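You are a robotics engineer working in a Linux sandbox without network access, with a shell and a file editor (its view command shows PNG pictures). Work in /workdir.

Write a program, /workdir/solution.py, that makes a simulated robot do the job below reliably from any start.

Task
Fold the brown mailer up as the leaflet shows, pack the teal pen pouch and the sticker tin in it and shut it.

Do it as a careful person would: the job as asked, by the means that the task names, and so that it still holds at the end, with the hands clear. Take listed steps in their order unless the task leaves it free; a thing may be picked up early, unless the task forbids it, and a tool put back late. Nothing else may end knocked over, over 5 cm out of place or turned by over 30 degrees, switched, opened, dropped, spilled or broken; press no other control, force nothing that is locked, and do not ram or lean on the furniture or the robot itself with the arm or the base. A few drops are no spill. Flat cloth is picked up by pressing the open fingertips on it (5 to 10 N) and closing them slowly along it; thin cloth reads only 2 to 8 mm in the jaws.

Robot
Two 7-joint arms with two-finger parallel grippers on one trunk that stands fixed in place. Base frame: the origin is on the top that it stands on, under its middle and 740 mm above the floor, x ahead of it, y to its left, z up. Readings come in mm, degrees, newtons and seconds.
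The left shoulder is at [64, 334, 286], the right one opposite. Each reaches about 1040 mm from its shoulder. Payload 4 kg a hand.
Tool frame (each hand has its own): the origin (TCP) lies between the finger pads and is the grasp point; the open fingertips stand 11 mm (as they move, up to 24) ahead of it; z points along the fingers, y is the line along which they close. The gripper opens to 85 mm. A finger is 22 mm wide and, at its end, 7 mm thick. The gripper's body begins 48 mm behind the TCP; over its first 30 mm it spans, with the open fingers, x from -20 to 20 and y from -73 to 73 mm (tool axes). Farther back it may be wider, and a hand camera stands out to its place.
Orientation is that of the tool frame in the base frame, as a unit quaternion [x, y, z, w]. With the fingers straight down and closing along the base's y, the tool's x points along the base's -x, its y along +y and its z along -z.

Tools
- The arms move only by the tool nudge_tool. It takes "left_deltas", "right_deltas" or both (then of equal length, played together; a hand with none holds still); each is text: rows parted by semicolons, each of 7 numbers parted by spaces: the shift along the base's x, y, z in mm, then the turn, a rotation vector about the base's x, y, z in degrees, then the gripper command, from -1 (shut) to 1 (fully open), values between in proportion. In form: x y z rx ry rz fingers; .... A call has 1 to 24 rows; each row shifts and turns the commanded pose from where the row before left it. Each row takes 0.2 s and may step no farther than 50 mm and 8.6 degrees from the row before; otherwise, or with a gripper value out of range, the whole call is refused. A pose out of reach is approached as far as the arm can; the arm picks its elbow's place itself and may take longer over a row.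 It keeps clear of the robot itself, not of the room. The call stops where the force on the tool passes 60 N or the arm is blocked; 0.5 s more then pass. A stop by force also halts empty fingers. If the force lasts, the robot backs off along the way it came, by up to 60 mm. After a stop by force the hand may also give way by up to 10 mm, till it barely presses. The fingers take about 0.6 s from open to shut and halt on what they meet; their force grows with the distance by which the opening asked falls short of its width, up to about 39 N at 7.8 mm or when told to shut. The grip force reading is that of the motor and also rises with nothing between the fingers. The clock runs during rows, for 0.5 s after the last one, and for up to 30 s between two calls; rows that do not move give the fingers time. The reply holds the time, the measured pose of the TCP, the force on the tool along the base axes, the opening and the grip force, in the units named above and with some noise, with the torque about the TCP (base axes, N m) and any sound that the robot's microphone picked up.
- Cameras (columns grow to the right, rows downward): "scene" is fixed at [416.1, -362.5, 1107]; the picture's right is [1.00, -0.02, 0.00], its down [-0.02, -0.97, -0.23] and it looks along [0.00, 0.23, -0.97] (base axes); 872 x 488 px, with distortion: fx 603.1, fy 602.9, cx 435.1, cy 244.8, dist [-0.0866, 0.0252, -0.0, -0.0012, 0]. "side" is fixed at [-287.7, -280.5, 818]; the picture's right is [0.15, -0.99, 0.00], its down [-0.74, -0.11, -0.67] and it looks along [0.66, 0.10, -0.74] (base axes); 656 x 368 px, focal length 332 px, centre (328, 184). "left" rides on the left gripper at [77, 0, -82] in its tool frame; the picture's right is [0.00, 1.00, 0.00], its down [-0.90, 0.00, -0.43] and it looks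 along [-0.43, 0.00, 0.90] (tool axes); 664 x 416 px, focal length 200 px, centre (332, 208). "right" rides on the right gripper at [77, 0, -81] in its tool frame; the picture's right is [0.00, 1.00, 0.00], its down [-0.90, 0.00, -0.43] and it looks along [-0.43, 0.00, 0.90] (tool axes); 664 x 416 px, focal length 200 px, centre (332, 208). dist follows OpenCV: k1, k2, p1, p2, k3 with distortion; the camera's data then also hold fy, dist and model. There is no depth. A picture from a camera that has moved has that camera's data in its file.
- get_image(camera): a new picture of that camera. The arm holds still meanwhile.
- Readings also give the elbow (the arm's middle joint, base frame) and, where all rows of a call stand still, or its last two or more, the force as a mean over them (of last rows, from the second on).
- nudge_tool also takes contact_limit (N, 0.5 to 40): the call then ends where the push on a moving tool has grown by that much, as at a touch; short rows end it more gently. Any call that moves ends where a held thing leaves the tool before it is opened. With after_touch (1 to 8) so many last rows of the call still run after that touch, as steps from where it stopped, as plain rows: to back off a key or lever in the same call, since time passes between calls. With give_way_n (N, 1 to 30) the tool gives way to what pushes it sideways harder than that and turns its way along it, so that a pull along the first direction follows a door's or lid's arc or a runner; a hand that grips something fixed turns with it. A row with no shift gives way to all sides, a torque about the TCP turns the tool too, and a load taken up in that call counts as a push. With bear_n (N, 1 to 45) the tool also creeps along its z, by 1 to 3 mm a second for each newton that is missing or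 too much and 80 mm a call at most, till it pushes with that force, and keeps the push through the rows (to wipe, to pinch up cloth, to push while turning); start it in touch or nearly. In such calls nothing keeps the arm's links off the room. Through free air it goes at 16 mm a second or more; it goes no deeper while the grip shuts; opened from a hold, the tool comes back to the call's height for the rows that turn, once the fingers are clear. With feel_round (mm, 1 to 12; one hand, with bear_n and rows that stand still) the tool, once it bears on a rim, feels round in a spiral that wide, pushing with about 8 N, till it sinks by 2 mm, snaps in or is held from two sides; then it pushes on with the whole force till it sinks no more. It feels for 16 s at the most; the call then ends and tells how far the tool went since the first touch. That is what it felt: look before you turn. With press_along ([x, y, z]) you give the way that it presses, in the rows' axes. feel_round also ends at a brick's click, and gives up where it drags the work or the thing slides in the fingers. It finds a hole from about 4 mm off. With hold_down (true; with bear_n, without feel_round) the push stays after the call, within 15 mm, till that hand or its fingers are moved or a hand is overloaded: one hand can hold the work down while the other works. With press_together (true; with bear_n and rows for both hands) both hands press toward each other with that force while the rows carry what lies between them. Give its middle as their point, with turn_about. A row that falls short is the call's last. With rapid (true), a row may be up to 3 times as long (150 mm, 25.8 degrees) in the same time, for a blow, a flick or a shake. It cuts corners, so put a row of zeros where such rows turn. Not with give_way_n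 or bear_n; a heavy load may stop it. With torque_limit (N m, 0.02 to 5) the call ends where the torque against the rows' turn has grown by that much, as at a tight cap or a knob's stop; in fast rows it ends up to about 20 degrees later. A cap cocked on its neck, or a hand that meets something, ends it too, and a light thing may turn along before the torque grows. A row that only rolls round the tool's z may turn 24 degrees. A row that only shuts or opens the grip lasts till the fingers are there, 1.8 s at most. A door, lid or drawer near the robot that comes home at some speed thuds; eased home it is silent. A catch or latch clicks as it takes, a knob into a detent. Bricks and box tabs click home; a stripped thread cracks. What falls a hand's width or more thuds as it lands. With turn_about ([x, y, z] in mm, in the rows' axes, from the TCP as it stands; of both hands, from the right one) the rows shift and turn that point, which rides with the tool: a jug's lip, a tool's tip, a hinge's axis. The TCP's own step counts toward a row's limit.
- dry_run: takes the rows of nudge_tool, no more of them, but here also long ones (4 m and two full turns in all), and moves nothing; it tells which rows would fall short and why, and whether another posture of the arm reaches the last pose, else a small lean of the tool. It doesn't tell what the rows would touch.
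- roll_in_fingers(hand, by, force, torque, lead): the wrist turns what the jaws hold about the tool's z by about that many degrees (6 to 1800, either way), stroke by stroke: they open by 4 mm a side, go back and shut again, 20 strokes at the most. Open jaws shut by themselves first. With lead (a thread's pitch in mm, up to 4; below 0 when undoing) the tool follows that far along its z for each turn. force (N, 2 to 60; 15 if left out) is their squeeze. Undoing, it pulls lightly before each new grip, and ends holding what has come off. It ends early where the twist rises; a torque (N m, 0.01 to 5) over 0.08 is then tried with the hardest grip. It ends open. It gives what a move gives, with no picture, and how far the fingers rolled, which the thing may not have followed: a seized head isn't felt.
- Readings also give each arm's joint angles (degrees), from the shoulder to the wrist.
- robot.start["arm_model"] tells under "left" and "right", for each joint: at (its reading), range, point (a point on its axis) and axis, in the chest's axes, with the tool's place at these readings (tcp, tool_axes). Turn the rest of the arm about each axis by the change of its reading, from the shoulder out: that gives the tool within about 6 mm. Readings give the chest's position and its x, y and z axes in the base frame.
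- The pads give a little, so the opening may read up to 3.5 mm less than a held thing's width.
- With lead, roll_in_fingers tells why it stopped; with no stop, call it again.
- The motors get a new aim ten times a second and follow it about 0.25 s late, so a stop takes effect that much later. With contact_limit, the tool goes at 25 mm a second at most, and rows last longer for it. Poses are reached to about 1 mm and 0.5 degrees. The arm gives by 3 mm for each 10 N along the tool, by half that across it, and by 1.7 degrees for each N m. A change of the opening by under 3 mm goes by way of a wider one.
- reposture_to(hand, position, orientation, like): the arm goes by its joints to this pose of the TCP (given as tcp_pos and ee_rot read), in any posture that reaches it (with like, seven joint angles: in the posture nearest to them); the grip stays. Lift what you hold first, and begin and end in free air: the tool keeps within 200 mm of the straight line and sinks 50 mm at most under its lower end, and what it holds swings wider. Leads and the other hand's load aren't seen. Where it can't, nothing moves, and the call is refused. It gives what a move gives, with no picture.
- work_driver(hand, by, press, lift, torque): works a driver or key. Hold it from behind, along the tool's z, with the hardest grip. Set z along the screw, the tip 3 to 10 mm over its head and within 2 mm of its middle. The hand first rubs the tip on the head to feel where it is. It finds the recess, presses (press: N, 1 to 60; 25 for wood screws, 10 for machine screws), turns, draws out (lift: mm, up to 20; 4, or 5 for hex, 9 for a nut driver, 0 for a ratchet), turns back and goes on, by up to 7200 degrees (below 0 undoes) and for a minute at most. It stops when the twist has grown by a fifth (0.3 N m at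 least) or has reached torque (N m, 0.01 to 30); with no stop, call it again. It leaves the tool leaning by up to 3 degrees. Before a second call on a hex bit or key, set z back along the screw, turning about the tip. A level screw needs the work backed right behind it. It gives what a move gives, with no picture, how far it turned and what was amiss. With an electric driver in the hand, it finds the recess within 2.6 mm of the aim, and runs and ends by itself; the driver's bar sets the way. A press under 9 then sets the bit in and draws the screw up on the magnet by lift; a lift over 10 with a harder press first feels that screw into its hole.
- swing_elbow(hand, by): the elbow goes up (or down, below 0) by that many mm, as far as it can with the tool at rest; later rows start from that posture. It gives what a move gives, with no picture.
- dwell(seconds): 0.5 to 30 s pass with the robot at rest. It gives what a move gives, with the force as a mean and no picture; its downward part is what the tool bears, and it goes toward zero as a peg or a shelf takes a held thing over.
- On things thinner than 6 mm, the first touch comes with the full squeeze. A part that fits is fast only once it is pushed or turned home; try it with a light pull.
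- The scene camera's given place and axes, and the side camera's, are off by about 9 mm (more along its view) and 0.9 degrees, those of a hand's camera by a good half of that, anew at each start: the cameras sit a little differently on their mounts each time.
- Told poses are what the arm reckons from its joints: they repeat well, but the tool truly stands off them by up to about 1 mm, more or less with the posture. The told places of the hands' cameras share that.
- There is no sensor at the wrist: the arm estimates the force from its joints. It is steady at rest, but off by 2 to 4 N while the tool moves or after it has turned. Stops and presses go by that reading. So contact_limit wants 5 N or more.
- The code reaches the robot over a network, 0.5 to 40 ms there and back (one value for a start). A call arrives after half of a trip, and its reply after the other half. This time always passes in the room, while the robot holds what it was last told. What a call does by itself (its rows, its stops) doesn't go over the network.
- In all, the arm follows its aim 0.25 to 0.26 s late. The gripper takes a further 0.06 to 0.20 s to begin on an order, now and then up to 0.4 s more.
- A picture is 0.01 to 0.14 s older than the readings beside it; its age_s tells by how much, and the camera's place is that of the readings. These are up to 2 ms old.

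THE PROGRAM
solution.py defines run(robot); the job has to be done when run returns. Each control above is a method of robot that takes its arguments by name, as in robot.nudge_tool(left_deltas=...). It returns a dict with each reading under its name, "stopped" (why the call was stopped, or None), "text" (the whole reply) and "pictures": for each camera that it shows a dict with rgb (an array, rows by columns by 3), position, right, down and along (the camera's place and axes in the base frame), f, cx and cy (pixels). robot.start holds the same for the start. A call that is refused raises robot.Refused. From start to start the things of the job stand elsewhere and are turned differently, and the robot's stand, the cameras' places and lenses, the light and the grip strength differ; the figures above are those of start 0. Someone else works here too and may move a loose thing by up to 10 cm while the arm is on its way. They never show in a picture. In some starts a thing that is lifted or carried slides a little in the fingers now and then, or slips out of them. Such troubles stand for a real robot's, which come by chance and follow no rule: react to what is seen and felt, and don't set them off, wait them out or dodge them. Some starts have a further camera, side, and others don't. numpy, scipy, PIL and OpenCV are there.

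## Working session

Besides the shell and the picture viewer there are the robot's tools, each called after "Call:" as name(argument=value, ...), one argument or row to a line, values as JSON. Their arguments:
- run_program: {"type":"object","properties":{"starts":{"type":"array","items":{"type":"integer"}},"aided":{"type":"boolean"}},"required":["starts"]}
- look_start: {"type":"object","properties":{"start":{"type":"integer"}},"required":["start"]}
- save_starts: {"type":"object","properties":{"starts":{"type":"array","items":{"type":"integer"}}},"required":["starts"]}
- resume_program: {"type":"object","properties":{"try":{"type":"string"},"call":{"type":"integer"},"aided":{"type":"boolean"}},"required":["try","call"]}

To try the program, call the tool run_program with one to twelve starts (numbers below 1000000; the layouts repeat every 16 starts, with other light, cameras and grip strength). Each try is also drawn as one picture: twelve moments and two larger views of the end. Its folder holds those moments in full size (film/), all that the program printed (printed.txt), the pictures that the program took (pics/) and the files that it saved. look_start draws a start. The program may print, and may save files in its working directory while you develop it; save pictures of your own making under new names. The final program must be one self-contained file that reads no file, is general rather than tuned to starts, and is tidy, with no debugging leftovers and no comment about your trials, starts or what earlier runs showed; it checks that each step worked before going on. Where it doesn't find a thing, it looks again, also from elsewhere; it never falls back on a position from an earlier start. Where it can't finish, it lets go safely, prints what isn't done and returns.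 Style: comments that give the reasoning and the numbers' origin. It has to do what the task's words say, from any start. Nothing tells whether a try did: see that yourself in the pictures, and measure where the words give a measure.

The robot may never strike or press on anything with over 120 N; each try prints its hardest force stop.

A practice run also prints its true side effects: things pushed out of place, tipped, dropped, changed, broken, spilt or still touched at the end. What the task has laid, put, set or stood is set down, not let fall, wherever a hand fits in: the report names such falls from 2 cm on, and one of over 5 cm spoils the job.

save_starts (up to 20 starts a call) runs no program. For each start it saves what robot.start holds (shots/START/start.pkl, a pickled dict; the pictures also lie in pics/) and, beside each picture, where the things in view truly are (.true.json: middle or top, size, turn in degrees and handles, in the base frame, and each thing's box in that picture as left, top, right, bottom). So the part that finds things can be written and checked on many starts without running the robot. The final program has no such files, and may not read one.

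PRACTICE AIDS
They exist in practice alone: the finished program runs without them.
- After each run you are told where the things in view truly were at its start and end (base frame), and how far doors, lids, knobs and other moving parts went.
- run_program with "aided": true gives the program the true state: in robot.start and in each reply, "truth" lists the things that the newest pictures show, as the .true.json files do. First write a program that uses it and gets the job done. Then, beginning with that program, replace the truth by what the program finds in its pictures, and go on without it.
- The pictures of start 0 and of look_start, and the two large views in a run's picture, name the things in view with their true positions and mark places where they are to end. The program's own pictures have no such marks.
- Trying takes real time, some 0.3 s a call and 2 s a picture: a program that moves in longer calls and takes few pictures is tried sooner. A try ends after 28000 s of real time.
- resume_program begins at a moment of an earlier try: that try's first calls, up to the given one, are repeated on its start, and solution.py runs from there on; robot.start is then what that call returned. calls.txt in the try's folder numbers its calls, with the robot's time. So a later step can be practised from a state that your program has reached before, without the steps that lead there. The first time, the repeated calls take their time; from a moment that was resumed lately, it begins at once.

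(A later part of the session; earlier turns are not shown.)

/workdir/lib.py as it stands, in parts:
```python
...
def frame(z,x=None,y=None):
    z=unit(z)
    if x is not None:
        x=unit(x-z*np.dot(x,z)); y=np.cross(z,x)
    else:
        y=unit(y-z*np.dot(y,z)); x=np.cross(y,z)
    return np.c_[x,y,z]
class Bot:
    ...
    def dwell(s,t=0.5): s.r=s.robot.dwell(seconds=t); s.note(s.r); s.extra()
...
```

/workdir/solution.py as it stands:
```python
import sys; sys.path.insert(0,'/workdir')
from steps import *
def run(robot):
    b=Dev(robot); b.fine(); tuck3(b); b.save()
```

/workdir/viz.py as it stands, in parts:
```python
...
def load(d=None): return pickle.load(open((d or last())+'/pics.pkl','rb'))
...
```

View /workdir/v/m.png

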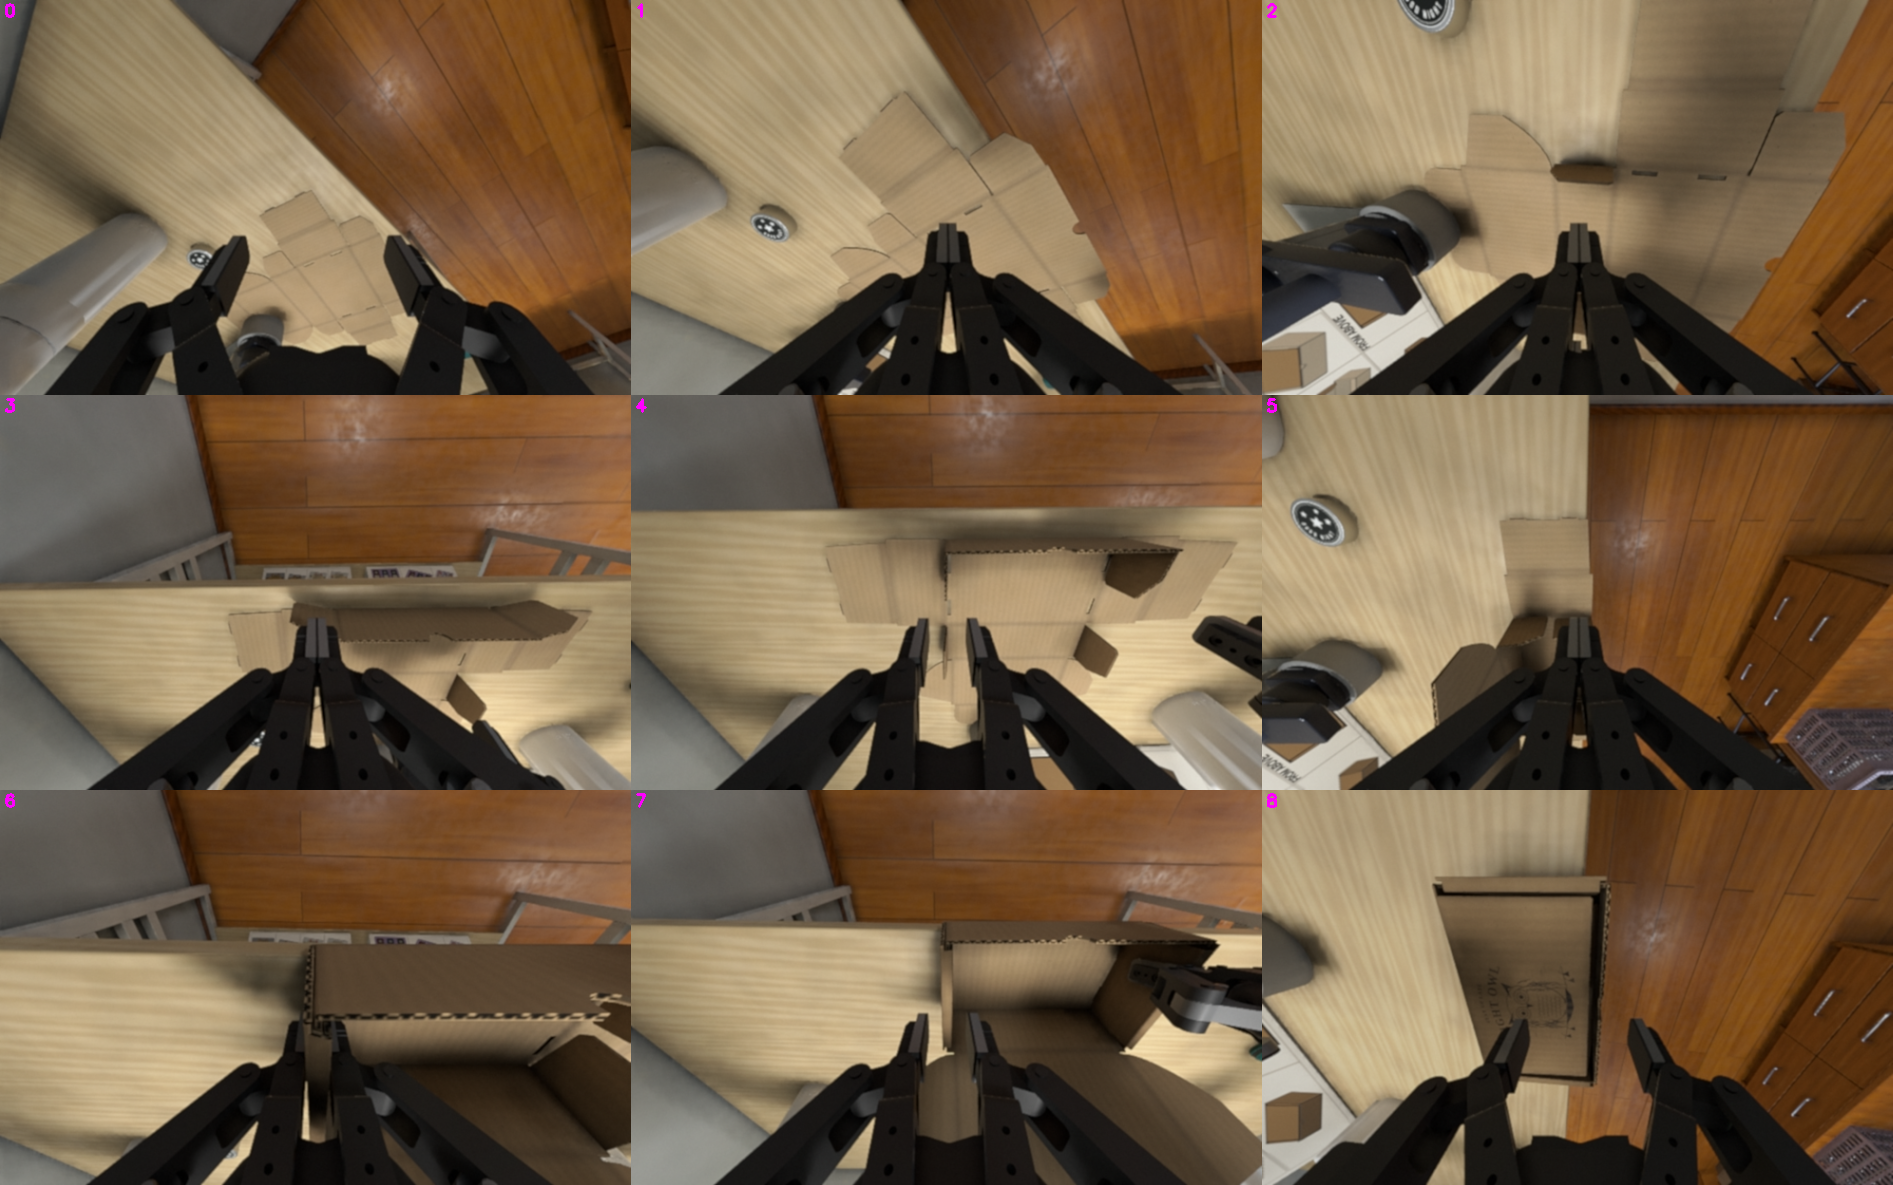

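```bash
cd /workdir && mkdir -p src
cat > src/10_base.py <<'E'
"""Fold a roll-end mailer from its flat blank, pack a pouch and a tin, and shut it.

Card springs back, so every crease is overfolded until it stays near its final angle.
The work is cut into stages. Each is a list of hand moves written in the box's own frame;
a planner picks a place on the table where the stage suits the arms and the room, the box
is moved there, and the hand cameras measure the box's place and creases before and after.

Units are mm, degrees, newtons and seconds. Box frame: the origin is under the middle of
the floor panel, u runs along the box, v towards the lid, z up. The box is worked with its
lid towards the robot, so side +1 (+u) belongs to the left arm and side -1 to the right.
"""
import re
from collections import namedtuple

import cv2
import numpy as np
from scipy import ndimage
from scipy.spatial.transform import Rotation

# ---------------------------------------------------------------------------- geometry

X, Y, Z = np.eye(3)
SIDES = (1, -1)
ARM = {1: "left", -1: "right"}


class Trouble(Exception):
    """A step did not work; the caller may try it again or give up."""


def vec(*values):
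    return np.array(values, float)


def sin(degrees):
    return np.sin(np.radians(degrees))


def cos(degrees):
    return np.cos(np.radians(degrees))


def atan2(y, x):
    return np.degrees(np.arctan2(y, x))


def wrap(degrees):
    return (degrees + 180) % 360 - 180


def norm(v):
    return np.sqrt(np.einsum("...i,...i", v, v))


def unit(v):
    return v / np.maximum(norm(v), 1e-9)[..., None]


def rot(axis, degrees):
    return Rotation.from_rotvec(unit(axis) * degrees, degrees=True).as_matrix()


def span(first, last, step):
    """Evenly spaced values after `first` up to `last`, at most `step` apart."""
    return np.linspace(first, last, max(1, int(np.ceil(abs(last - first) / step))) + 1)[1:]


def grid(*axes):
    """Every combination of the axes' values, one per row."""
    return np.stack(np.meshgrid(*axes, indexing="ij"), -1).reshape(-1, len(axes)).astype(float)


def placed(points, place):
    """Points (n, 3) of a thing that stands at place = (x, y, yaw), or at each of many places."""
    x, y, yaw = np.moveaxis(np.asarray(place, float), -1, 0)[..., None]
    u, v, z = np.asarray(points, float).T
    c, s = cos(yaw), sin(yaw)
    return np.stack(np.broadcast_arrays(x + c * u - s * v, y + s * u + c * v, z), -1)


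def local(points, place):
    """The inverse of `placed`, for one place."""
    return (points - vec(place[0], place[1], 0)) @ rot(Z, place[2])


def tool_axes(z, x):
    """Tool orientation with the fingers along z and the camera on the side of x."""
    z = unit(z)
    x = unit(x - z * (x @ z))
    return np.c_[x, np.cross(z, x), z]


def tip_length(opening):
    """Fingertips ahead of the TCP: they swing on 57 mm links, from 24 shut to 11 open."""
    return np.sqrt(57.15 ** 2 - (opening / 2 - 5.5) ** 2) - 32.9


class Pose(namedtuple("Pose", "p R w")):
    """A hand's TCP, orientation and opening."""

    def jaws(self, opening):
        return self._replace(w=opening)

    def raised(self, height):
        return self._replace(p=self.p + height * Z)

    def drawn(self, distance):
        """Drawn back along the fingers."""
        return self._replace(p=self.p - distance * self.R[:, 2])

    def at(self, place):
        """From the frame of a thing at `place` to the base frame."""
        return Pose(placed([self.p], place)[0], rot(Z, place[2]) @ self.R, self.w)

    def seen_from(self, place):
        return Pose(local(self.p, place), rot(Z, -place[2]) @ self.R, self.w)


def tip(u, v, z, cam=-90, lean=0, tilt=0, w=0, point=(0, 0)):
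    """The pose that puts the middle of the fingertips, or `point` beside it (tool x, y), at
    u, v, z. The camera is on the side `cam`; the wrist leans towards -v and tilts towards +u."""
    R = rot(X, lean) @ rot(Y, tilt) @ tool_axes(-Z, vec(cos(cam), sin(cam), 0))
    return Pose(vec(u, v, z) - R @ vec(*point, tip_length(w)), R, w)


E
cat > src/30_arms.py <<'E'
# ---------------------------------------------------------------------------- the arms

# Lengths between shoulder, elbow, wrist and TCP, from the robot's arm model.
UPPER_ARM, FOREARM, HAND = 421, 314, 310
SHOULDER = {side: vec(60, side * 330, 286) for side in SIDES}
PAD = 11  # half the width of a finger


def hand_balls(opening):
    """Balls (x, y, z, radius; tool frame) that cover a hand. The last one is the wrist."""
    end = tip_length(opening)
    finger = [(opening / 2 + 4, end - 10, 12), (opening / 2 + 6, end - 30, 14),
              (0.4 * opening + 18, end - 55, 20), (opening / 8 + 40, -60, 23)]
    camera_and_mounts = [(80, 0, -100, 29), (-40, 0, -104, 24), (50, 0, -170, 42)]
    body = [(0, 0, -82, 39), (0, 0, -130, 42), (0, 0, -190, 46), (0, 0, -250, 46),
            (0, 0, -HAND, 52)]
    fingers = [(0, side * y, z, radius) for side in SIDES for y, z, radius in finger]
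    return np.array(fingers + camera_and_mounts + body, float)


def hand_shape(pose):
    """Centres and radii of the balls of a hand at `pose`."""
    balls = hand_balls(pose.w)
    return pose.p + balls[:, :3] @ pose.R.T, balls[:, 3]


def upright_elbow(side, wrist):
    """The elbow when it is in the vertical plane through shoulder and wrist."""
    reach = np.clip(norm(wrist - SHOULDER[side]), 150, UPPER_ARM + FOREARM - 1)[..., None]
    along = unit(wrist - SHOULDER[side])
    up = unit(Z - along * along[..., 2:])
    ahead = (UPPER_ARM ** 2 - FOREARM ** 2 + reach ** 2) / (2 * reach)
    return SHOULDER[side] + ahead * along + np.sqrt(UPPER_ARM ** 2 - ahead ** 2) * up


class Arms:
    """Turns paths of poses into rows for nudge_tool and keeps track of the commanded poses."""

    def __init__(self, robot):
        self.robot = robot
        self.reply = robot.start
        self.aim = {side: self.pose(side) for side in SIDES}
        self.clicks = 0

    def read(self, side, name):
        return np.array(self.reply[f"{ARM[side]}_{name}"], float)

    def pose(self, side):
        R = Rotation.from_quat(self.read(side, "ee_rot")).as_matrix()
        return Pose(self.read(side, "tcp_pos"), R, float(np.clip(self.read(side, "width"), 0, 85)))

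    def note(self, reply):
        self.reply = reply
        self.clicks += str(reply.get("heard", "")).count("click")

    def sync(self, *sides):
        for side in sides:
            self.aim[side] = self.pose(side).jaws(self.aim[side].w)

    def wait(self, seconds):
        self.note(self.robot.dwell(seconds=seconds))

    def rows(self, paths, step, turn):
        """Cut equally long paths into rows, so that the hands pass their waypoints together."""
        rows, here = [], {side: self.aim[side] for side in paths}
        for poses in zip(*paths.values()):
            goal = dict(zip(paths, poses))
            shift = {s: goal[s].p - here[s].p for s in goal}
            twist = {s: Rotation.from_matrix(goal[s].R @ here[s].R.T).as_rotvec(degrees=True)
                     for s in goal}
            count = max(1, *(max(norm(shift[s]) / step, norm(twist[s]) / turn) for s in goal))
            rows += [{s: Pose(here[s].p + part * shift[s],
                              rot(twist[s], part * norm(twist[s])) @ here[s].R, goal[s].w)
                      for s in goal} for part in span(0, 1, 1.001 / count)]
            here = goal
        return rows

    def send(self, rows, **options):
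        """One call of nudge_tool. Returns why it ended early, or None."""
        for side in rows[0]:
            lines = []
            for pose in (row[side] for row in rows):
                twist = Rotation.from_matrix(pose.R @ self.aim[side].R.T).as_rotvec(degrees=True)
                numbers = *(pose.p - self.aim[side].p), *twist, np.clip(pose.w / 42.5 - 1, -1, 1)
                lines.append(" ".join(f"{number:.4f}" for number in numbers))
                self.aim[side] = pose
            options[f"{ARM[side]}_deltas"] = "; ".join(lines)
        self.note(self.robot.nudge_tool(**options))
        why = self.reply["stopped"] or next((k for k in self.reply if "out of reach" in k), None)
        if why:
            self.sync(*SIDES)  # after a stop the robot aims both hands at where they are
        return why

    def move(self, paths, step=40, turn=8):
        """Follow {side: [Pose, ...]} at `step` mm and `turn` degrees a row at most."""
        rows = self.rows(paths, step, turn)
        for _ in range(len(rows) + 5):
            if not rows:
                return
            others = {side: self.aim[side] for side in SIDES if side not in rows[0]}
            why = self.send(rows[:24])
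            if not why:
                rows = rows[24:]
            elif "held thing left" in why:
                # Also reported when card springs off a finger that only pushed it. Go on, and
                # give the other hand its aim back so that it keeps pressing.
                done = int((re.findall(r"row (\d+)", why) or [min(24, len(rows))])[0]) - 1
                rest = [{**others, **row} for row in rows[done:]]
                rows = self.rows({side: [row[side] for row in rest] for side in SIDES}, 49, 8.5)
            else:
                raise Trouble(why)
        raise Trouble("the arms keep stopping")

    def reposture(self, side, pose):
        """Go by the joints to the elbow-up posture, with the last joint in mid range."""
        heading = atan2(*(pose.p - SHOULDER[side])[1::-1])
        first_axis = self.robot.start["arm_model"][ARM[side]]["axis"][0]
        self.note(self.robot.reposture_to(
            hand=ARM[side], position=pose.p.tolist(),
            orientation=Rotation.from_matrix(pose.R).as_quat().tolist(),
            like=[float(heading * first_axis[2]), 10, 0, 80, 0, 90, 0]))
        self.sync(side)


E
cat > mk <<'E'
#!/bin/bash
# ./mk [hook.py] : join sources; solution.py = sol.py + hook
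cd /workdir; cat src/*.py > sol.py; cat sol.py $@ > solution.py; python3 -c "import solution"
E
chmod +x mk
cat > h_survey.py <<'E'
import pickle,time
def run(robot):
    t0=time.time(); a=Arms(robot); out=[dict(robot.start)]
    a.move({s:[a.aim[s].raised(max(0,400-a.aim[s].p[2]))] for s in SIDES})
    for s in sorted(SIDES,key=lambda s:s*a.aim[s].p[1]): a.reposture(s,tip(380,s*260,390,cam=0,w=85))
    def snap(cams):
        r=dict(a.reply); r['pictures']={c:robot.get_image(camera=c)['pictures'][c] for c in cams}; out.append(r)
    snap(robot.start['pictures'])
    print([a.read(s,'joint angles').round().tolist() for s in SIDES],a.reply['clock'],round(t0%10000),round(time.time()-t0))
    pickle.dump(out,open('survey.pkl','wb'))
E
./mk h_survey.py; python3 - <<'E'
import pickle,numpy as np
for i in range(16):
    s=pickle.load(open(f'/workdir/shots/{i}/start.pkl','rb'))
    print(i,s['left_tcp_pos'],s['right_tcp_pos'],s['arm_model']['left']['point'][0],s['chest position'])
print({k:(v if k!='rgb' else 0) for k,v in s['pictures']['scene'].items()})
E
```

```text
0 [375.7, 12.6, 239.8] [405.4, -473.1, 323.2] [60.0, 330.0, -128.3] [0.2, -0.0, 285.8]
1 [536.5, -82.3, 302.8] [167.7, -662.4, 342.3] [60.0, 330.0, -128.3] [0.1, 0.1, 285.9]
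2 [470.7, 587.0, 241.2] [375.8, 5.2, 238.8] [60.0, 330.0, -128.3] [0.1, -0.0, 285.7]
3 [453.3, -78.5, 342.8] [401.2, -575.0, 290.3] [60.0, 330.0, -128.3] [0.1, 0.0, 285.8]
4 [452.0, 86.8, 318.4] [456.3, -295.3, 333.9] [60.0, 330.0, -128.3] [-0.1, -0.1, 285.7]
5 [423.5, 179.4, 266.3] [422.2, -182.0, 315.9] [60.0, 330.0, -128.3] [0.0, 0.1, 285.9]
6 [441.0, 129.7, 322.9] [477.7, -257.9, 273.8] [60.0, 330.0, -128.3] [0.1, 0.1, 285.7]
7 [523.5, 422.1, 290.2] [457.9, -42.9, 244.0] [60.0, 330.0, -128.3] [0.1, 0.1, 285.6]
8 [417.1, 348.1, 329.7] [375.2, -22.6, 288.1] [60.0, 330.0, -128.3] [-0.2, -0.1, 285.8]
9 [539.2, -62.8, 304.3] [209.1, -781.7, 277.1] [60.0, 330.0, -128.3] [-0.1, -0.1, 285.8]
10 [538.5, 72.9, 320.2] [324.3, -712.9, 272.8] [60.0, 330.0, -128.3] [-0.1, -0.0, 285.7]
11 [371.6, -58.4, 280.7] [367.5, -573.1, 342.2] [60.0, 330.0, -128.3] [0.0, -0.0, 285.8]
12 [461.5, 502.8, 287.4] [375.5, 19.1, 245.5] [60.0, 330.0, -128.3] [0.0, 0.1, 285.8]
13 [541.9, -42.2, 331.9] [70.0, -804.9, 263.9] [60.0, 330.0, -128.3] [-0.1, 0.1, 285.9]
14 [64.3, 801.5, 238.3] [374.6, 34.0, 253.5] [60.0, 330.0, -128.3] [0.0, 0.0, 285.6]
15 [433.8, 154.4, 254.3] [431.4, -157.4, 306.6] [60.0, 330.0, -128.3] [-0.1, -0.1, 285.6]
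{'position': array([ 447.3,   91.6, 1008.2]), 'right': array([-0.0356,  0.9994,  0.    ]), 'down': array([ 0.9745,  0.0348, -0.2215]), 'along': array([-0.2214, -0.0079, -0.9752]), 'f': 453.2, 'cx': 435.1, 'cy': 244.8, 'fy': 453.0, 'dist': array([-0.0866,  0.0252, -0.    , -0.0012,  0.    ]), 'model': 'radial', 'age_s': 0.112, 'rgb': 0}
```

Call:
run_program(
  starts=[0,1,2,3,4,5,6,7],
)

```text
start 0: the program ran to its end; ended at 17 s after 7 calls; force stops 0; side effects: none; picture: runs/029_start0/film.png
truly, at the start (base frame, mm): brown mailer middle [431.0, -230.0, 2.0], turned -29.0 degrees; teal pen pouch middle [18.0, -120.0, 11.0], turned 90.0 degrees; brown mailer inside top [433.0, -227.0, 3.0], turned -29.0 degrees; sticker tin middle [822.0, -46.0, 9.0], turned 119.0 degrees; mailer leaflet middle [440.0, 177.0, 133.0], turned -12.0 degrees; brown mailer left lid wing middle [420.0, -24.0, 2.0], turned to 0.0 degrees (shut 90.0, open 0.0); brown mailer left back ear middle [369.0, -96.0, 2.0], turned to 0.0 degrees (shut 90.0, open 0.0); brown mailer lid middle [516.0, -78.0, 2.0], turned to -0.0 degrees (shut 90.0, open 0.0); brown mailer tuck flap middle [557.0, -6.0, 2.0], turned to -0.0 degrees (shut 90.0, open 0.0); brown mailer left wall top middle [287.0, -150.0, 2.0], turned to 0.0 degrees (shut 90.0, open 0.0); brown mailer left inner wall middle [257.0, -133.0, 2.0], turned to 0.0 degrees (shut 90.0, open 0.0); brown mailer left outer wall middle [317.0, -167.0, 2.0], turned to -0.0 degrees (shut 90.0, open 0.0); brown mailer back wall middle [474.0, -154.0, 2.0], turned to -0.0 degrees (shut 90.0, open 0.0); brown mailer right front ear middle [493.0, -365.0, 2.0], turned to -0.0 degrees (shut 90.0, open 0.0); brown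 mailer front wall middle [388.0, -307.0, 2.0], turned to 0.0 degrees (shut 90.0, open 0.0); brown mailer left front ear middle [284.0, -247.0, 2.0], turned to -0.0 degrees (shut 90.0, open 0.0)
truly, at the end (base frame, mm): brown mailer middle [431.0, -230.0, 2.0], turned -29.0 degrees; teal pen pouch middle [18.0, -120.0, 11.0], turned 90.0 degrees; brown mailer inside top [433.0, -227.0, 3.0], turned -29.0 degrees; sticker tin middle [822.0, -46.0, 9.0], turned 119.0 degrees; mailer leaflet middle [440.0, 177.0, 133.0], turned -12.0 degrees; brown mailer front wall middle [388.0, -307.0, 2.0], turned to 0.0 degrees (shut 90.0, open 0.0); brown mailer left front ear middle [284.0, -247.0, 2.0], turned to -0.0 degrees (shut 90.0, open 0.0); brown mailer left outer wall middle [317.0, -167.0, 2.0], turned to -0.0 degrees (shut 90.0, open 0.0); brown mailer back wall middle [474.0, -154.0, 2.0], turned to -0.0 degrees (shut 90.0, open 0.0); brown mailer left wall top middle [287.0, -150.0, 2.0], turned to 0.0 degrees (shut 90.0, open 0.0); brown mailer right front ear middle [493.0, -365.0, 2.0], turned to -0.0 degrees (shut 90.0, open 0.0); brown mailer left back ear middle [369.0, -96.0, 2.0], turned to 0.0 degrees (shut 90.0, open 0.0); brown mailer right outer wall middle [544.0, -294.0, 2.0], turned to -0.0 degrees (shut 90.0, open 0.0); brown mailer left inner wall middle [257.0, -133.0, 2.0], turned to 0.0 degrees (shut 90.0, open 0.0); brown mailer right wall top middle [575.0, -311.0, 2.0], turned to 0.0 degrees (shut 90.0, open 0.0); brown mailer right back ear middle [578.0, -214.0, 2.0], turned to 0.0 degrees (shut 90.0, open 0.0)
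truly, parts that move: brown mailer left lid wing turns from 90 (shut) to 0 (open) degrees: 0 at the start, 0 to 0 on the way, 0 at the end; brown mailer left back ear turns from 90 (shut) to 0 (open) degrees: 0 at the start, 0 to 0 on the way, 0 at the end; brown mailer lid turns from 90 (shut) to 0 (open) degrees: -0 at the start, -0 to -0 on the way, -0 at the end; brown mailer tuck flap turns from 90 (shut) to 0 (open) degrees: -0 at the start, -0 to -0 on the way, -0 at the end; brown mailer left wall top turns from 90 (shut) to 0 (open) degrees: 0 at the start, 0 to 0 on the way, 0 at the end; brown mailer left inner wall turns from 90 (shut) to 0 (open) degrees: 0 at the start, 0 to 0 on the way, 0 at the end; brown mailer left outer wall turns from 90 (shut) to 0 (open) degrees: -0 at the start, -0 to -0 on the way, -0 at the end; brown mailer back wall turns from 90 (shut) to 0 (open) degrees: -0 at the start, -0 to -0 on the way, -0 at the end
[[24.0, 2.0, 13.0, 88.0, -0.0, 91.0, -12.0], [27.0, 1.0, 15.0, 88.0, -0.0, 91.0, -12.0]] 17.2 1784 22

start 1: the program crashed; ended at 1 s after 1 calls; force stops 0; side effects: none; picture: runs/029_start1/film.png
truly, at the start (base frame, mm): brown mailer middle [252.0, -183.0, 2.0], turned 125.0 degrees; teal pen pouch middle [182.0, -568.0, 11.0], turned -44.0 degrees; brown mailer inside top [249.0, -186.0, 3.0], turned 125.0 degrees; sticker tin middle [260.0, 86.0, 9.0], turned 59.0 degrees; brown mailer left front ear middle [392.0, -233.0, 2.0], turned to -0.0 degrees (shut 90.0, open 0.0); brown mailer front wall middle [324.0, -133.0, 2.0], turned to 0.0 degrees (shut 90.0, open 0.0); brown mailer right front ear middle [255.0, -35.0, 2.0], turned to -0.0 degrees (shut 90.0, open 0.0); brown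 mailer left outer wall middle [326.0, -290.0, 2.0], turned to -0.0 degrees (shut 90.0, open 0.0); brown mailer left wall top middle [346.0, -319.0, 2.0], turned to -0.0 degrees (shut 90.0, open 0.0); brown mailer left inner wall middle [366.0, -347.0, 2.0], turned to -0.0 degrees (shut 90.0, open 0.0); brown mailer left lid wing middle [172.0, -374.0, 2.0], turned to 0.0 degrees (shut 90.0, open 0.0)
truly, at the end (base frame, mm): brown mailer middle [252.0, -183.0, 2.0], turned 125.0 degrees; teal pen pouch middle [182.0, -568.0, 11.0], turned -44.0 degrees; brown mailer inside top [249.0, -186.0, 3.0], turned 125.0 degrees; sticker tin middle [260.0, 86.0, 9.0], turned 59.0 degrees; brown mailer left front ear middle [392.0, -233.0, 2.0], turned to -0.0 degrees (shut 90.0, open 0.0); brown mailer front wall middle [324.0, -133.0, 2.0], turned to 0.0 degrees (shut 90.0, open 0.0)
truly, parts that move: brown mailer left front ear turns from 90 (shut) to 0 (open) degrees: -0 at the start, -0 to -0 on the way, -0 at the end; brown mailer front wall turns from 90 (shut) to 0 (open) degrees: 0 at the start, 0 to 0 on the way, 0 at the end; brown mailer right front ear turns from 90 (shut) to 0 (open) degrees: -0 at the start, -0 to -0 on the way, -0 at the end; brown mailer left outer wall turns from 90 (shut) to 0 (open) degrees: -0 at the start, -0 to -0 on the way, -0 at the end; brown mailer left wall top turns from 90 (shut) to 0 (open) degrees: -0 at the start, -0 to -0 on the way, -0 at the end; brown mailer left inner wall turns from 90 (shut) to 0 (open) degrees: -0 at the start, -0 to -0 on the way, -0 at the end; brown mailer left lid wing turns from 90 (shut) to 0 (open) degrees: 0 at the start, 0 to 0 on the way, 0 at the end
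Traceback (most recent call last):
  File "solution.py", line 253, in run
    a.move({s:[a.aim[s].raised(max(0,400-a.aim[s].p[2]))] for s in SIDES})
    ~~~~~~^^^^^^^^^^^^^^^^^^^^^^^^^^^^^^^^^^^^^^^^^^^^^^^^^^^^^^^^^^^^^^^^
  File "solution.py", line 236, in move
    raise Trouble(why)
<run_path>.Trouble: left hand out of reach, approached as far as the arm can

start 2: the program ran to its end; ended at 17 s after 7 calls; force stops 0; side effects: none; picture: runs/029_start2/film.png
truly, at the start (base frame, mm): brown mailer middle [248.0, 216.0, 2.0], turned 168.0 degrees; teal pen pouch middle [652.0, 155.0, 11.0], turned -116.0 degrees; brown mailer inside top [247.0, 213.0, 3.0], turned 168.0 degrees; sticker tin middle [17.0, 133.0, 9.0], turned 137.0 degrees; brown mailer left lid wing middle [318.0, 22.0, 2.0], turned to 0.0 degrees (shut 90.0, open 0.0); mailer leaflet middle [304.0, -178.0, 133.0], turned -180.0 degrees; brown mailer left back ear middle [347.0, 106.0, 2.0], turned to 0.0 degrees (shut 90.0, open 0.0); brown mailer lid middle [210.0, 46.0, 2.0], turned to -0.0 degrees (shut 90.0, open 0.0); brown mailer left wall top middle [409.0, 181.0, 2.0], turned to 0.0 degrees (shut 90.0, open 0.0); brown mailer left inner wall middle [442.0, 174.0, 2.0], turned to 0.0 degrees (shut 90.0, open 0.0); brown mailer left outer wall middle [375.0, 188.0, 2.0], turned to -0.0 degrees (shut 90.0, open 0.0); brown mailer tuck flap middle [193.0, -35.0, 2.0], turned to -0.0 degrees (shut 90.0, open 0.0); brown mailer back wall middle [229.0, 130.0, 2.0], turned to -0.0 degrees (shut 90.0, open 0.0); brown mailer left front ear middle [384.0, 275.0, 2.0], turned to -0.0 degrees (shut 90.0, open 0.0); brown mailer right lid wing middle [103.0, 69.0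, 2.0], turned to 0.0 degrees (shut 90.0, open 0.0); brown mailer right back ear middle [112.0, 158.0, 2.0], turned to 0.0 degrees (shut 90.0, open 0.0)
truly, at the end (base frame, mm): brown mailer middle [248.0, 216.0, 2.0], turned 168.0 degrees; teal pen pouch middle [652.0, 155.0, 11.0], turned -116.0 degrees; brown mailer inside top [247.0, 213.0, 3.0], turned 168.0 degrees; sticker tin middle [17.0, 133.0, 9.0], turned 137.0 degrees; mailer leaflet middle [304.0, -178.0, 133.0], turned -180.0 degrees; brown mailer left front ear middle [384.0, 275.0, 2.0], turned to -0.0 degrees (shut 90.0, open 0.0); brown mailer left outer wall middle [375.0, 188.0, 2.0], turned to -0.0 degrees (shut 90.0, open 0.0); brown mailer left wall top middle [409.0, 181.0, 2.0], turned to 0.0 degrees (shut 90.0, open 0.0); brown mailer left inner wall middle [442.0, 174.0, 2.0], turned to 0.0 degrees (shut 90.0, open 0.0); brown mailer front wall middle [267.0, 302.0, 2.0], turned to 0.0 degrees (shut 90.0, open 0.0); brown mailer left back ear middle [347.0, 106.0, 2.0], turned to 0.0 degrees (shut 90.0, open 0.0); brown mailer back wall middle [229.0, 130.0, 2.0], turned to -0.0 degrees (shut 90.0, open 0.0)
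truly, parts that move: brown mailer left lid wing turns from 90 (shut) to 0 (open) degrees: 0 at the start, 0 to 0 on the way, 0 at the end; brown mailer left back ear turns from 90 (shut) to 0 (open) degrees: 0 at the start, 0 to 0 on the way, 0 at the end; brown mailer lid turns from 90 (shut) to 0 (open) degrees: -0 at the start, -0 to -0 on the way, -0 at the end; brown mailer left wall top turns from 90 (shut) to 0 (open) degrees: 0 at the start, 0 to 0 on the way, 0 at the end; brown mailer left inner wall turns from 90 (shut) to 0 (open) degrees: 0 at the start, 0 to 0 on the way, 0 at the end; brown mailer left outer wall turns from 90 (shut) to 0 (open) degrees: -0 at the start, -0 to -0 on the way, -0 at the end; brown mailer tuck flap turns from 90 (shut) to 0 (open) degrees: -0 at the start, -0 to -0 on the way, -0 at the end; brown mailer back wall turns from 90 (shut) to 0 (open) degrees: -0 at the start, -0 to -0 on the way, -0 at the end
[[13.0, 2.0, 1.0, 87.0, -0.0, 91.0, -12.0], [23.0, 2.0, 12.0, 88.0, -0.0, 91.0, -12.0]] 16.7 1755 20

start 3: the program ran to its end; ended at 16 s after 7 calls; force stops 0; side effects: none; picture: runs/029_start3/film.png
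truly, at the start (base frame, mm): brown mailer middle [206.0, -102.0, 2.0], turned 56.0 degrees; teal pen pouch middle [265.0, -399.0, 11.0], turned -36.0 degrees; brown mailer inside top [203.0, -100.0, 3.0], turned 56.0 degrees; sticker tin middle [62.0, 220.0, 9.0], turned -25.0 degrees; brown mailer right front ear middle [345.0, -51.0, 2.0], turned to -0.0 degrees (shut 90.0, open 0.0); brown mailer front wall middle [279.0, -151.0, 2.0], turned to 0.0 degrees (shut 90.0, open 0.0); brown mailer right wall top middle [298.0, 35.0, 2.0], turned to 0.0 degrees (shut 90.0, open 0.0); brown mailer right outer wall middle [279.0, 6.0, 2.0], turned to -0.0 degrees (shut 90.0, open 0.0); brown mailer right inner wall middle [317.0, 63.0, 2.0], turned to 0.0 degrees (shut 90.0, open 0.0); brown mailer right back ear middle [201.0, 46.0, 2.0], turned to 0.0 degrees (shut 90.0, open 0.0)
truly, at the end (base frame, mm): brown mailer middle [206.0, -102.0, 2.0], turned 56.0 degrees; teal pen pouch middle [265.0, -399.0, 11.0], turned -36.0 degrees; brown mailer inside top [203.0, -100.0, 3.0], turned 56.0 degrees; sticker tin middle [62.0, 220.0, 9.0], turned -25.0 degrees; brown mailer front wall middle [279.0, -151.0, 2.0], turned to 0.0 degrees (shut 90.0, open 0.0); brown mailer left front ear middle [212.0, -250.0, 2.0], turned to -0.0 degrees (shut 90.0, open 0.0); brown mailer right inner wall middle [317.0, 63.0, 2.0], turned to 0.0 degrees (shut 90.0, open 0.0)
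truly, parts that move: brown mailer right front ear turns from 90 (shut) to 0 (open) degrees: -0 at the start, -0 to -0 on the way, -0 at the end; brown mailer front wall turns from 90 (shut) to 0 (open) degrees: 0 at the start, 0 to 0 on the way, 0 at the end; brown mailer right wall top turns from 90 (shut) to 0 (open) degrees: 0 at the start, 0 to 0 on the way, 0 at the end; brown mailer right outer wall turns from 90 (shut) to 0 (open) degrees: -0 at the start, -0 to -0 on the way, -0 at the end; brown mailer right inner wall turns from 90 (shut) to 0 (open) degrees: 0 at the start, 0 to 0 on the way, 0 at the end; brown mailer right back ear turns from 90 (shut) to 0 (open) degrees: 0 at the start, 0 to 0 on the way, 0 at the end; brown mailer left front ear turns from 90 (shut) to 0 (open) degrees: -0 at the start, -0 to -0 on the way, -0 at the end
[[25.0, 1.0, 13.0, 88.0, -0.0, 91.0, -12.0], [8.0, 2.0, -4.0, 87.0, 0.0, 91.0, -12.0]] 16.4 1755 20

start 4: the program ran to its end; ended at 18 s after 7 calls; force stops 0; side effects: none; picture: runs/029_start4/film.png
truly, at the start (base frame, mm): brown mailer middle [227.0, -31.0, 2.0], turned 73.0 degrees; teal pen pouch middle [267.0, -419.0, 11.0], turned 74.0 degrees; brown mailer inside top [223.0, -30.0, 3.0], turned 73.0 degrees; sticker tin middle [101.0, 224.0, 9.0], turned -22.0 degrees; brown mailer right front ear middle [345.0, 58.0, 2.0], turned to -0.0 degrees (shut 90.0, open 0.0); brown mailer right wall top middle [275.0, 127.0, 2.0], turned to 0.0 degrees (shut 90.0, open 0.0); brown mailer right inner wall middle [285.0, 159.0, 2.0], turned to 0.0 degrees (shut 90.0, open 0.0); brown mailer right outer wall middle [265.0, 93.0, 2.0], turned to -0.0 degrees (shut 90.0, open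 0.0); brown mailer front wall middle [311.0, -57.0, 2.0], turned to 0.0 degrees (shut 90.0, open 0.0); brown mailer left front ear middle [275.0, -171.0, 2.0], turned to -0.0 degrees (shut 90.0, open 0.0); brown mailer right back ear middle [179.0, 109.0, 2.0], turned to 0.0 degrees (shut 90.0, open 0.0); brown mailer left inner wall middle [170.0, -222.0, 2.0], turned to 0.0 degrees (shut 90.0, open 0.0); brown mailer left wall top middle [179.0, -189.0, 2.0], turned to 0.0 degrees (shut 90.0, open 0.0); brown mailer left outer wall middle [190.0, -156.0, 2.0], turned to -0.0 degrees (shut 90.0, open 0.0)
truly, at the end (base frame, mm): brown mailer middle [227.0, -31.0, 2.0], turned 73.0 degrees; teal pen pouch middle [267.0, -419.0, 11.0], turned 74.0 degrees; brown mailer inside top [223.0, -30.0, 3.0], turned 73.0 degrees; sticker tin middle [101.0, 224.0, 9.0], turned -22.0 degrees; brown mailer right inner wall middle [285.0, 159.0, 2.0], turned to 0.0 degrees (shut 90.0, open 0.0); brown mailer left front ear middle [275.0, -171.0, 2.0], turned to -0.0 degrees (shut 90.0, open 0.0); brown mailer right wall top middle [275.0, 127.0, 2.0], turned to 0.0 degrees (shut 90.0, open 0.0); brown mailer right outer wall middle [265.0, 93.0, 2.0], turned to -0.0 degrees (shut 90.0, open 0.0); brown mailer right front ear middle [345.0, 58.0, 2.0], turned to -0.0 degrees (shut 90.0, open 0.0)
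truly, parts that move: brown mailer right front ear turns from 90 (shut) to 0 (open) degrees: -0 at the start, -0 to -0 on the way, -0 at the end; brown mailer right wall top turns from 90 (shut) to 0 (open) degrees: 0 at the start, 0 to 0 on the way, 0 at the end; brown mailer right inner wall turns from 90 (shut) to 0 (open) degrees: 0 at the start, 0 to 0 on the way, 0 at the end; brown mailer right outer wall turns from 90 (shut) to 0 (open) degrees: -0 at the start, -0 to -0 on the way, -0 at the end; brown mailer front wall turns from 90 (shut) to 0 (open) degrees: 0 at the start, 0 to 0 on the way, 0 at the end; brown mailer left front ear turns from 90 (shut) to 0 (open) degrees: -0 at the start, -0 to -0 on the way, -0 at the end; brown mailer right back ear turns from 90 (shut) to 0 (open) degrees: 0 at the start, 0 to 0 on the way, 0 at the end; brown mailer left inner wall turns from 90 (shut) to 0 (open) degrees: 0 at the start, 0 to 0 on the way, 0 at the end
[[12.0, 2.0, -0.0, 88.0, -0.0, 91.0, -12.0], [6.0, 2.0, -6.0, 87.0, 0.0, 91.0, -12.0]] 18.1 1783 20

start 5: the program ran to its end; ended at 19 s after 7 calls; force stops 0; side effects: none; picture: runs/029_start5/film.png
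truly, at the start (base frame, mm): brown mailer middle [215.0, 11.0, 2.0], turned 65.0 degrees; teal pen pouch middle [196.0, -263.0, 11.0], turned 156.0 degrees; brown mailer inside top [211.0, 13.0, 3.0], turned 65.0 degrees; sticker tin middle [214.0, 285.0, 9.0], turned -171.0 degrees; brown mailer right front ear middle [344.0, 83.0, 2.0], turned to -0.0 degrees (shut 90.0, open 0.0); brown mailer right inner wall middle [299.0, 192.0, 2.0], turned to 0.0 degrees (shut 90.0, open 0.0); brown mailer right wall top middle [284.0, 161.0, 2.0], turned to 0.0 degrees (shut 90.0, open 0.0); brown mailer right outer wall middle [270.0, 129.0, 2.0], turned to -0.0 degrees (shut 90.0, open 0.0); brown mailer right back ear middle [187.0, 157.0, 2.0], turned to 0.0 degrees (shut 90.0, open 0.0); brown mailer front wall middle [294.0, -26.0, 2.0], turned to 0.0 degrees (shut 90.0, open 0.0); brown mailer left front ear middle [242.0, -134.0, 2.0], turned to -0.0 degrees (shut 90.0, open 0.0); brown mailer back wall middle [135.0, 48.0, 2.0], turned to -0.0 degrees (shut 90.0, open 0.0); brown mailer right lid wing middle [103.0, 185.0, 2.0], turned to 0.0 degrees (shut 90.0, open 0.0); brown mailer left outer wall middle [160.0, -107.0, 2.0], turned to -0.0 degrees (shut 90.0, open 0.0); brown mailer left wall top middle [145.0, -138.0, 2.0], turned to 0.0 degrees (shut 90.0, open 0.0); brown mailer left inner wall middle [130.0, -169.0, 2.0], turned to 0.0 degrees (shut 90.0, open 0.0)
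truly, at the end (base frame, mm): brown mailer middle [215.0, 11.0, 2.0], turned 65.0 degrees; teal pen pouch middle [196.0, -263.0, 11.0], turned 156.0 degrees; brown mailer inside top [211.0, 13.0, 3.0], turned 65.0 degrees; sticker tin middle [214.0, 285.0, 9.0], turned -171.0 degrees; brown mailer right inner wall middle [299.0, 192.0, 2.0], turned to 0.0 degrees (shut 90.0, open 0.0); brown mailer right wall top middle [284.0, 161.0, 2.0], turned to 0.0 degrees (shut 90.0, open 0.0); brown mailer right outer wall middle [270.0, 129.0, 2.0], turned to -0.0 degrees (shut 90.0, open 0.0); brown mailer right front ear middle [344.0, 83.0, 2.0], turned to -0.0 degrees (shut 90.0, open 0.0); brown mailer left front ear middle [242.0, -134.0, 2.0], turned to -0.0 degrees (shut 90.0, open 0.0)
truly, parts that move: brown mailer right front ear turns from 90 (shut) to 0 (open) degrees: -0 at the start, -0 to -0 on the way, -0 at the end; brown mailer right inner wall turns from 90 (shut) to 0 (open) degrees: 0 at the start, 0 to 0 on the way, 0 at the end; brown mailer right wall top turns from 90 (shut) to 0 (open) degrees: 0 at the start, 0 to 0 on the way, 0 at the end; brown mailer right outer wall turns from 90 (shut) to 0 (open) degrees: -0 at the start, -0 to -0 on the way, -0 at the end; brown mailer right back ear turns from 90 (shut) to 0 (open) degrees: 0 at the start, 0 to 0 on the way, 0 at the end; brown mailer front wall turns from 90 (shut) to 0 (open) degrees: 0 at the start, 0 to 0 on the way, 0 at the end; brown mailer left front ear turns from 90 (shut) to 0 (open) degrees: -0 at the start, -0 to -0 on the way, -0 at the end; brown mailer back wall turns from 90 (shut) to 0 (open) degrees: -0 at the start, -0 to -0 on the way, -0 at the end
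[[6.0, 2.0, -7.0, 87.0, 0.0, 91.0, -12.0], [9.0, 2.0, -3.0, 87.0, 0.0, 91.0, -12.0]] 18.8 1753 23

start 6: the program ran to its end; ended at 19 s after 7 calls; force stops 0; side effects: none; picture: runs/029_start6/film.png
truly, at the start (base frame, mm): brown mailer middle [241.0, 21.0, 2.0], turned 95.0 degrees; teal pen pouch middle [196.0, -338.0, 11.0], turned -106.0 degrees; brown mailer inside top [237.0, 21.0, 3.0], turned 95.0 degrees; sticker tin middle [80.0, 234.0, 9.0], turned -87.0 degrees; brown mailer right front ear middle [316.0, 149.0, 2.0], turned to -0.0 degrees (shut 90.0, open 0.0); brown mailer left front ear middle [338.0, -90.0, 2.0], turned to -0.0 degrees (shut 90.0, open 0.0); brown mailer front wall middle [328.0, 30.0, 2.0], turned to -0.0 degrees (shut 90.0, open 0.0); brown mailer left inner wall middle [259.0, -177.0, 2.0], turned to 0.0 degrees (shut 90.0, open 0.0); brown mailer left wall top middle [256.0, -143.0, 2.0], turned to 0.0 degrees (shut 90.0, open 0.0); brown mailer left outer wall middle [253.0, -108.0, 2.0], turned to -0.0 degrees (shut 90.0, open 0.0); brown mailer right outer wall middle [229.0, 151.0, 2.0], turned to -0.0 degrees (shut 90.0, open 0.0); brown mailer right wall top middle [225.0, 186.0, 2.0], turned to 0.0 degrees (shut 90.0, open 0.0); brown mailer right inner wall middle [222.0, 220.0, 2.0], turned to 0.0 degrees (shut 90.0, open 0.0); brown mailer right back ear middle [143.0, 133.0, 2.0], turned to 0.0 degrees (shut 90.0, open 0.0); brown mailer left back ear middle [165.0, -106.0, 2.0], turned to 0.0 degrees (shut 90.0, open 0.0); brown mailer back wall middle [153.0, 13.0, 2.0], turned to -0.0 degrees (shut 90.0, open 0.0)
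truly, at the end (base frame, mm): brown mailer middle [241.0, 21.0, 2.0], turned 95.0 degrees; teal pen pouch middle [196.0, -338.0, 11.0], turned -106.0 degrees; brown mailer inside top [237.0, 21.0, 3.0], turned 95.0 degrees; sticker tin middle [80.0, 234.0, 9.0], turned -87.0 degrees; brown mailer right front ear middle [316.0, 149.0, 2.0], turned to -0.0 degrees (shut 90.0, open 0.0); brown mailer left inner wall middle [259.0, -177.0, 2.0], turned to 0.0 degrees (shut 90.0, open 0.0); brown mailer right inner wall middle [222.0, 220.0, 2.0], turned to 0.0 degrees (shut 90.0, open 0.0); brown mailer right wall top middle [225.0, 186.0, 2.0], turned to 0.0 degrees (shut 90.0, open 0.0); brown mailer left wall top middle [256.0, -143.0, 2.0], turned to 0.0 degrees (shut 90.0, open 0.0); brown mailer left front ear middle [338.0, -90.0, 2.0], turned to -0.0 degrees (shut 90.0, open 0.0); brown mailer right outer wall middle [229.0, 151.0, 2.0], turned to -0.0 degrees (shut 90.0, open 0.0); brown mailer left outer wall middle [253.0, -108.0, 2.0], turned to -0.0 degrees (shut 90.0, open 0.0)
truly, parts that move: brown mailer right front ear turns from 90 (shut) to 0 (open) degrees: -0 at the start, -0 to -0 on the way, -0 at the end; brown mailer left front ear turns from 90 (shut) to 0 (open) degrees: -0 at the start, -0 to -0 on the way, -0 at the end; brown mailer front wall turns from 90 (shut) to 0 (open) degrees: -0 at the start, -0 to -0 on the way, -0 at the end; brown mailer left inner wall turns from 90 (shut) to 0 (open) degrees: 0 at the start, 0 to 0 on the way, 0 at the end; brown mailer left wall top turns from 90 (shut) to 0 (open) degrees: 0 at the start, 0 to 0 on the way, 0 at the end; brown mailer left outer wall turns from 90 (shut) to 0 (open)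 degrees: -0 at the start, -0 to -0 on the way, -0 at the end; brown mailer right outer wall turns from 90 (shut) to 0 (open) degrees: -0 at the start, -0 to -0 on the way, -0 at the end; brown mailer right wall top turns from 90 (shut) to 0 (open) degrees: 0 at the start, 0 to 0 on the way, 0 at the end
[[10.0, 2.0, -2.0, 87.0, 0.0, 91.0, -12.0], [12.0, 2.0, 0.0, 88.0, 0.0, 91.0, -12.0]] 18.8 1753 23

start 7: the program ran to its end; ended at 18 s after 7 calls; force stops 0; side effects: none; picture: runs/029_start7/film.png
truly, at the start (base frame, mm): brown mailer middle [186.0, 14.0, 2.0], turned 86.0 degrees; teal pen pouch middle [8.0, -208.0, 11.0], turned 74.0 degrees; brown mailer inside top [182.0, 14.0, 3.0], turned 86.0 degrees; sticker tin middle [226.0, 372.0, 9.0], turned -145.0 degrees; brown mailer front wall middle [274.0, 8.0, 2.0], turned to 0.0 degrees (shut 90.0, open 0.0); brown mailer left front ear middle [264.0, -112.0, 2.0], turned to -0.0 degrees (shut 90.0, open 0.0); brown mailer right front ear middle [282.0, 127.0, 2.0], turned to -0.0 degrees (shut 90.0, open 0.0); brown mailer left outer wall middle [177.0, -115.0, 2.0], turned to -0.0 degrees (shut 90.0, open 0.0); brown mailer left wall top middle [174.0, -150.0, 2.0], turned to 0.0 degrees (shut 90.0, open 0.0); brown mailer left inner wall middle [171.0, -184.0, 2.0], turned to 0.0 degrees (shut 90.0, open 0.0); brown mailer right outer wall middle [196.0, 144.0, 2.0], turned to -0.0 degrees (shut 90.0, open 0.0); brown mailer right wall top middle [199.0, 179.0, 2.0], turned to 0.0 degrees (shut 90.0, open 0.0); brown mailer right inner wall middle [201.0, 213.0, 2.0], turned to 0.0 degrees (shut 90.0, open 0.0); brown mailer back wall middle [98.0, 21.0, 2.0], turned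 to -0.0 degrees (shut 90.0, open 0.0); brown mailer left back ear middle [91.0, -99.0, 2.0], turned to 0.0 degrees (shut 90.0, open 0.0)
truly, at the end (base frame, mm): brown mailer middle [186.0, 14.0, 2.0], turned 86.0 degrees; teal pen pouch middle [8.0, -208.0, 11.0], turned 74.0 degrees; brown mailer inside top [182.0, 14.0, 3.0], turned 86.0 degrees; sticker tin middle [226.0, 372.0, 9.0], turned -145.0 degrees; brown mailer right front ear middle [282.0, 127.0, 2.0], turned to -0.0 degrees (shut 90.0, open 0.0); brown mailer right inner wall middle [201.0, 213.0, 2.0], turned to 0.0 degrees (shut 90.0, open 0.0); brown mailer left front ear middle [264.0, -112.0, 2.0], turned to -0.0 degrees (shut 90.0, open 0.0); brown mailer right wall top middle [199.0, 179.0, 2.0], turned to 0.0 degrees (shut 90.0, open 0.0)
truly, parts that move: brown mailer front wall turns from 90 (shut) to 0 (open) degrees: 0 at the start, 0 to 0 on the way, 0 at the end; brown mailer left front ear turns from 90 (shut) to 0 (open) degrees: -0 at the start, -0 to -0 on the way, -0 at the end; brown mailer right front ear turns from 90 (shut) to 0 (open) degrees: -0 at the start, -0 to -0 on the way, -0 at the end; brown mailer left outer wall turns from 90 (shut) to 0 (open) degrees: -0 at the start, -0 to -0 on the way, -0 at the end; brown mailer left wall top turns from 90 (shut) to 0 (open) degrees: 0 at the start, 0 to 0 on the way, 0 at the end; brown mailer left inner wall turns from 90 (shut) to 0 (open) degrees: 0 at the start, 0 to 0 on the way, 0 at the end; brown mailer right outer wall turns from 90 (shut) to 0 (open) degrees: -0 at the start, -0 to -0 on the way, -0 at the end; brown mailer right wall top turns from 90 (shut) to 0 (open) degrees: 0 at the start, 0 to 0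 on the way, 0 at the end
[[24.0, 2.0, 13.0, 88.0, -1.0, 91.0, -11.0], [19.0, 2.0, 7.0, 88.0, -0.0, 91.0, -12.0]] 17.5 1784 20
```

```bash
cd /workdir && python3 - <<'E'
s=open('h_survey.py').read()
s=s.replace("    a.move({s:[a.aim[s].raised(max(0,400-a.aim[s].p[2]))] for s in SIDES})\n","""    def up(s):
        d=(a.aim[s].p-SHOULDER[s])[:2]; return a.aim[s]._replace(p=vec(*(SHOULDER[s][:2]+d*min(1,520/norm(d))),380))
    a.move({s:[up(s)] for s in SIDES})
""").replace("print([a.read(s,'joint angles').round().tolist() for s in SIDES],","print(")
open('h_survey.py','w').write(s)
E
./mk h_survey.py
```

```text
(no output)
```

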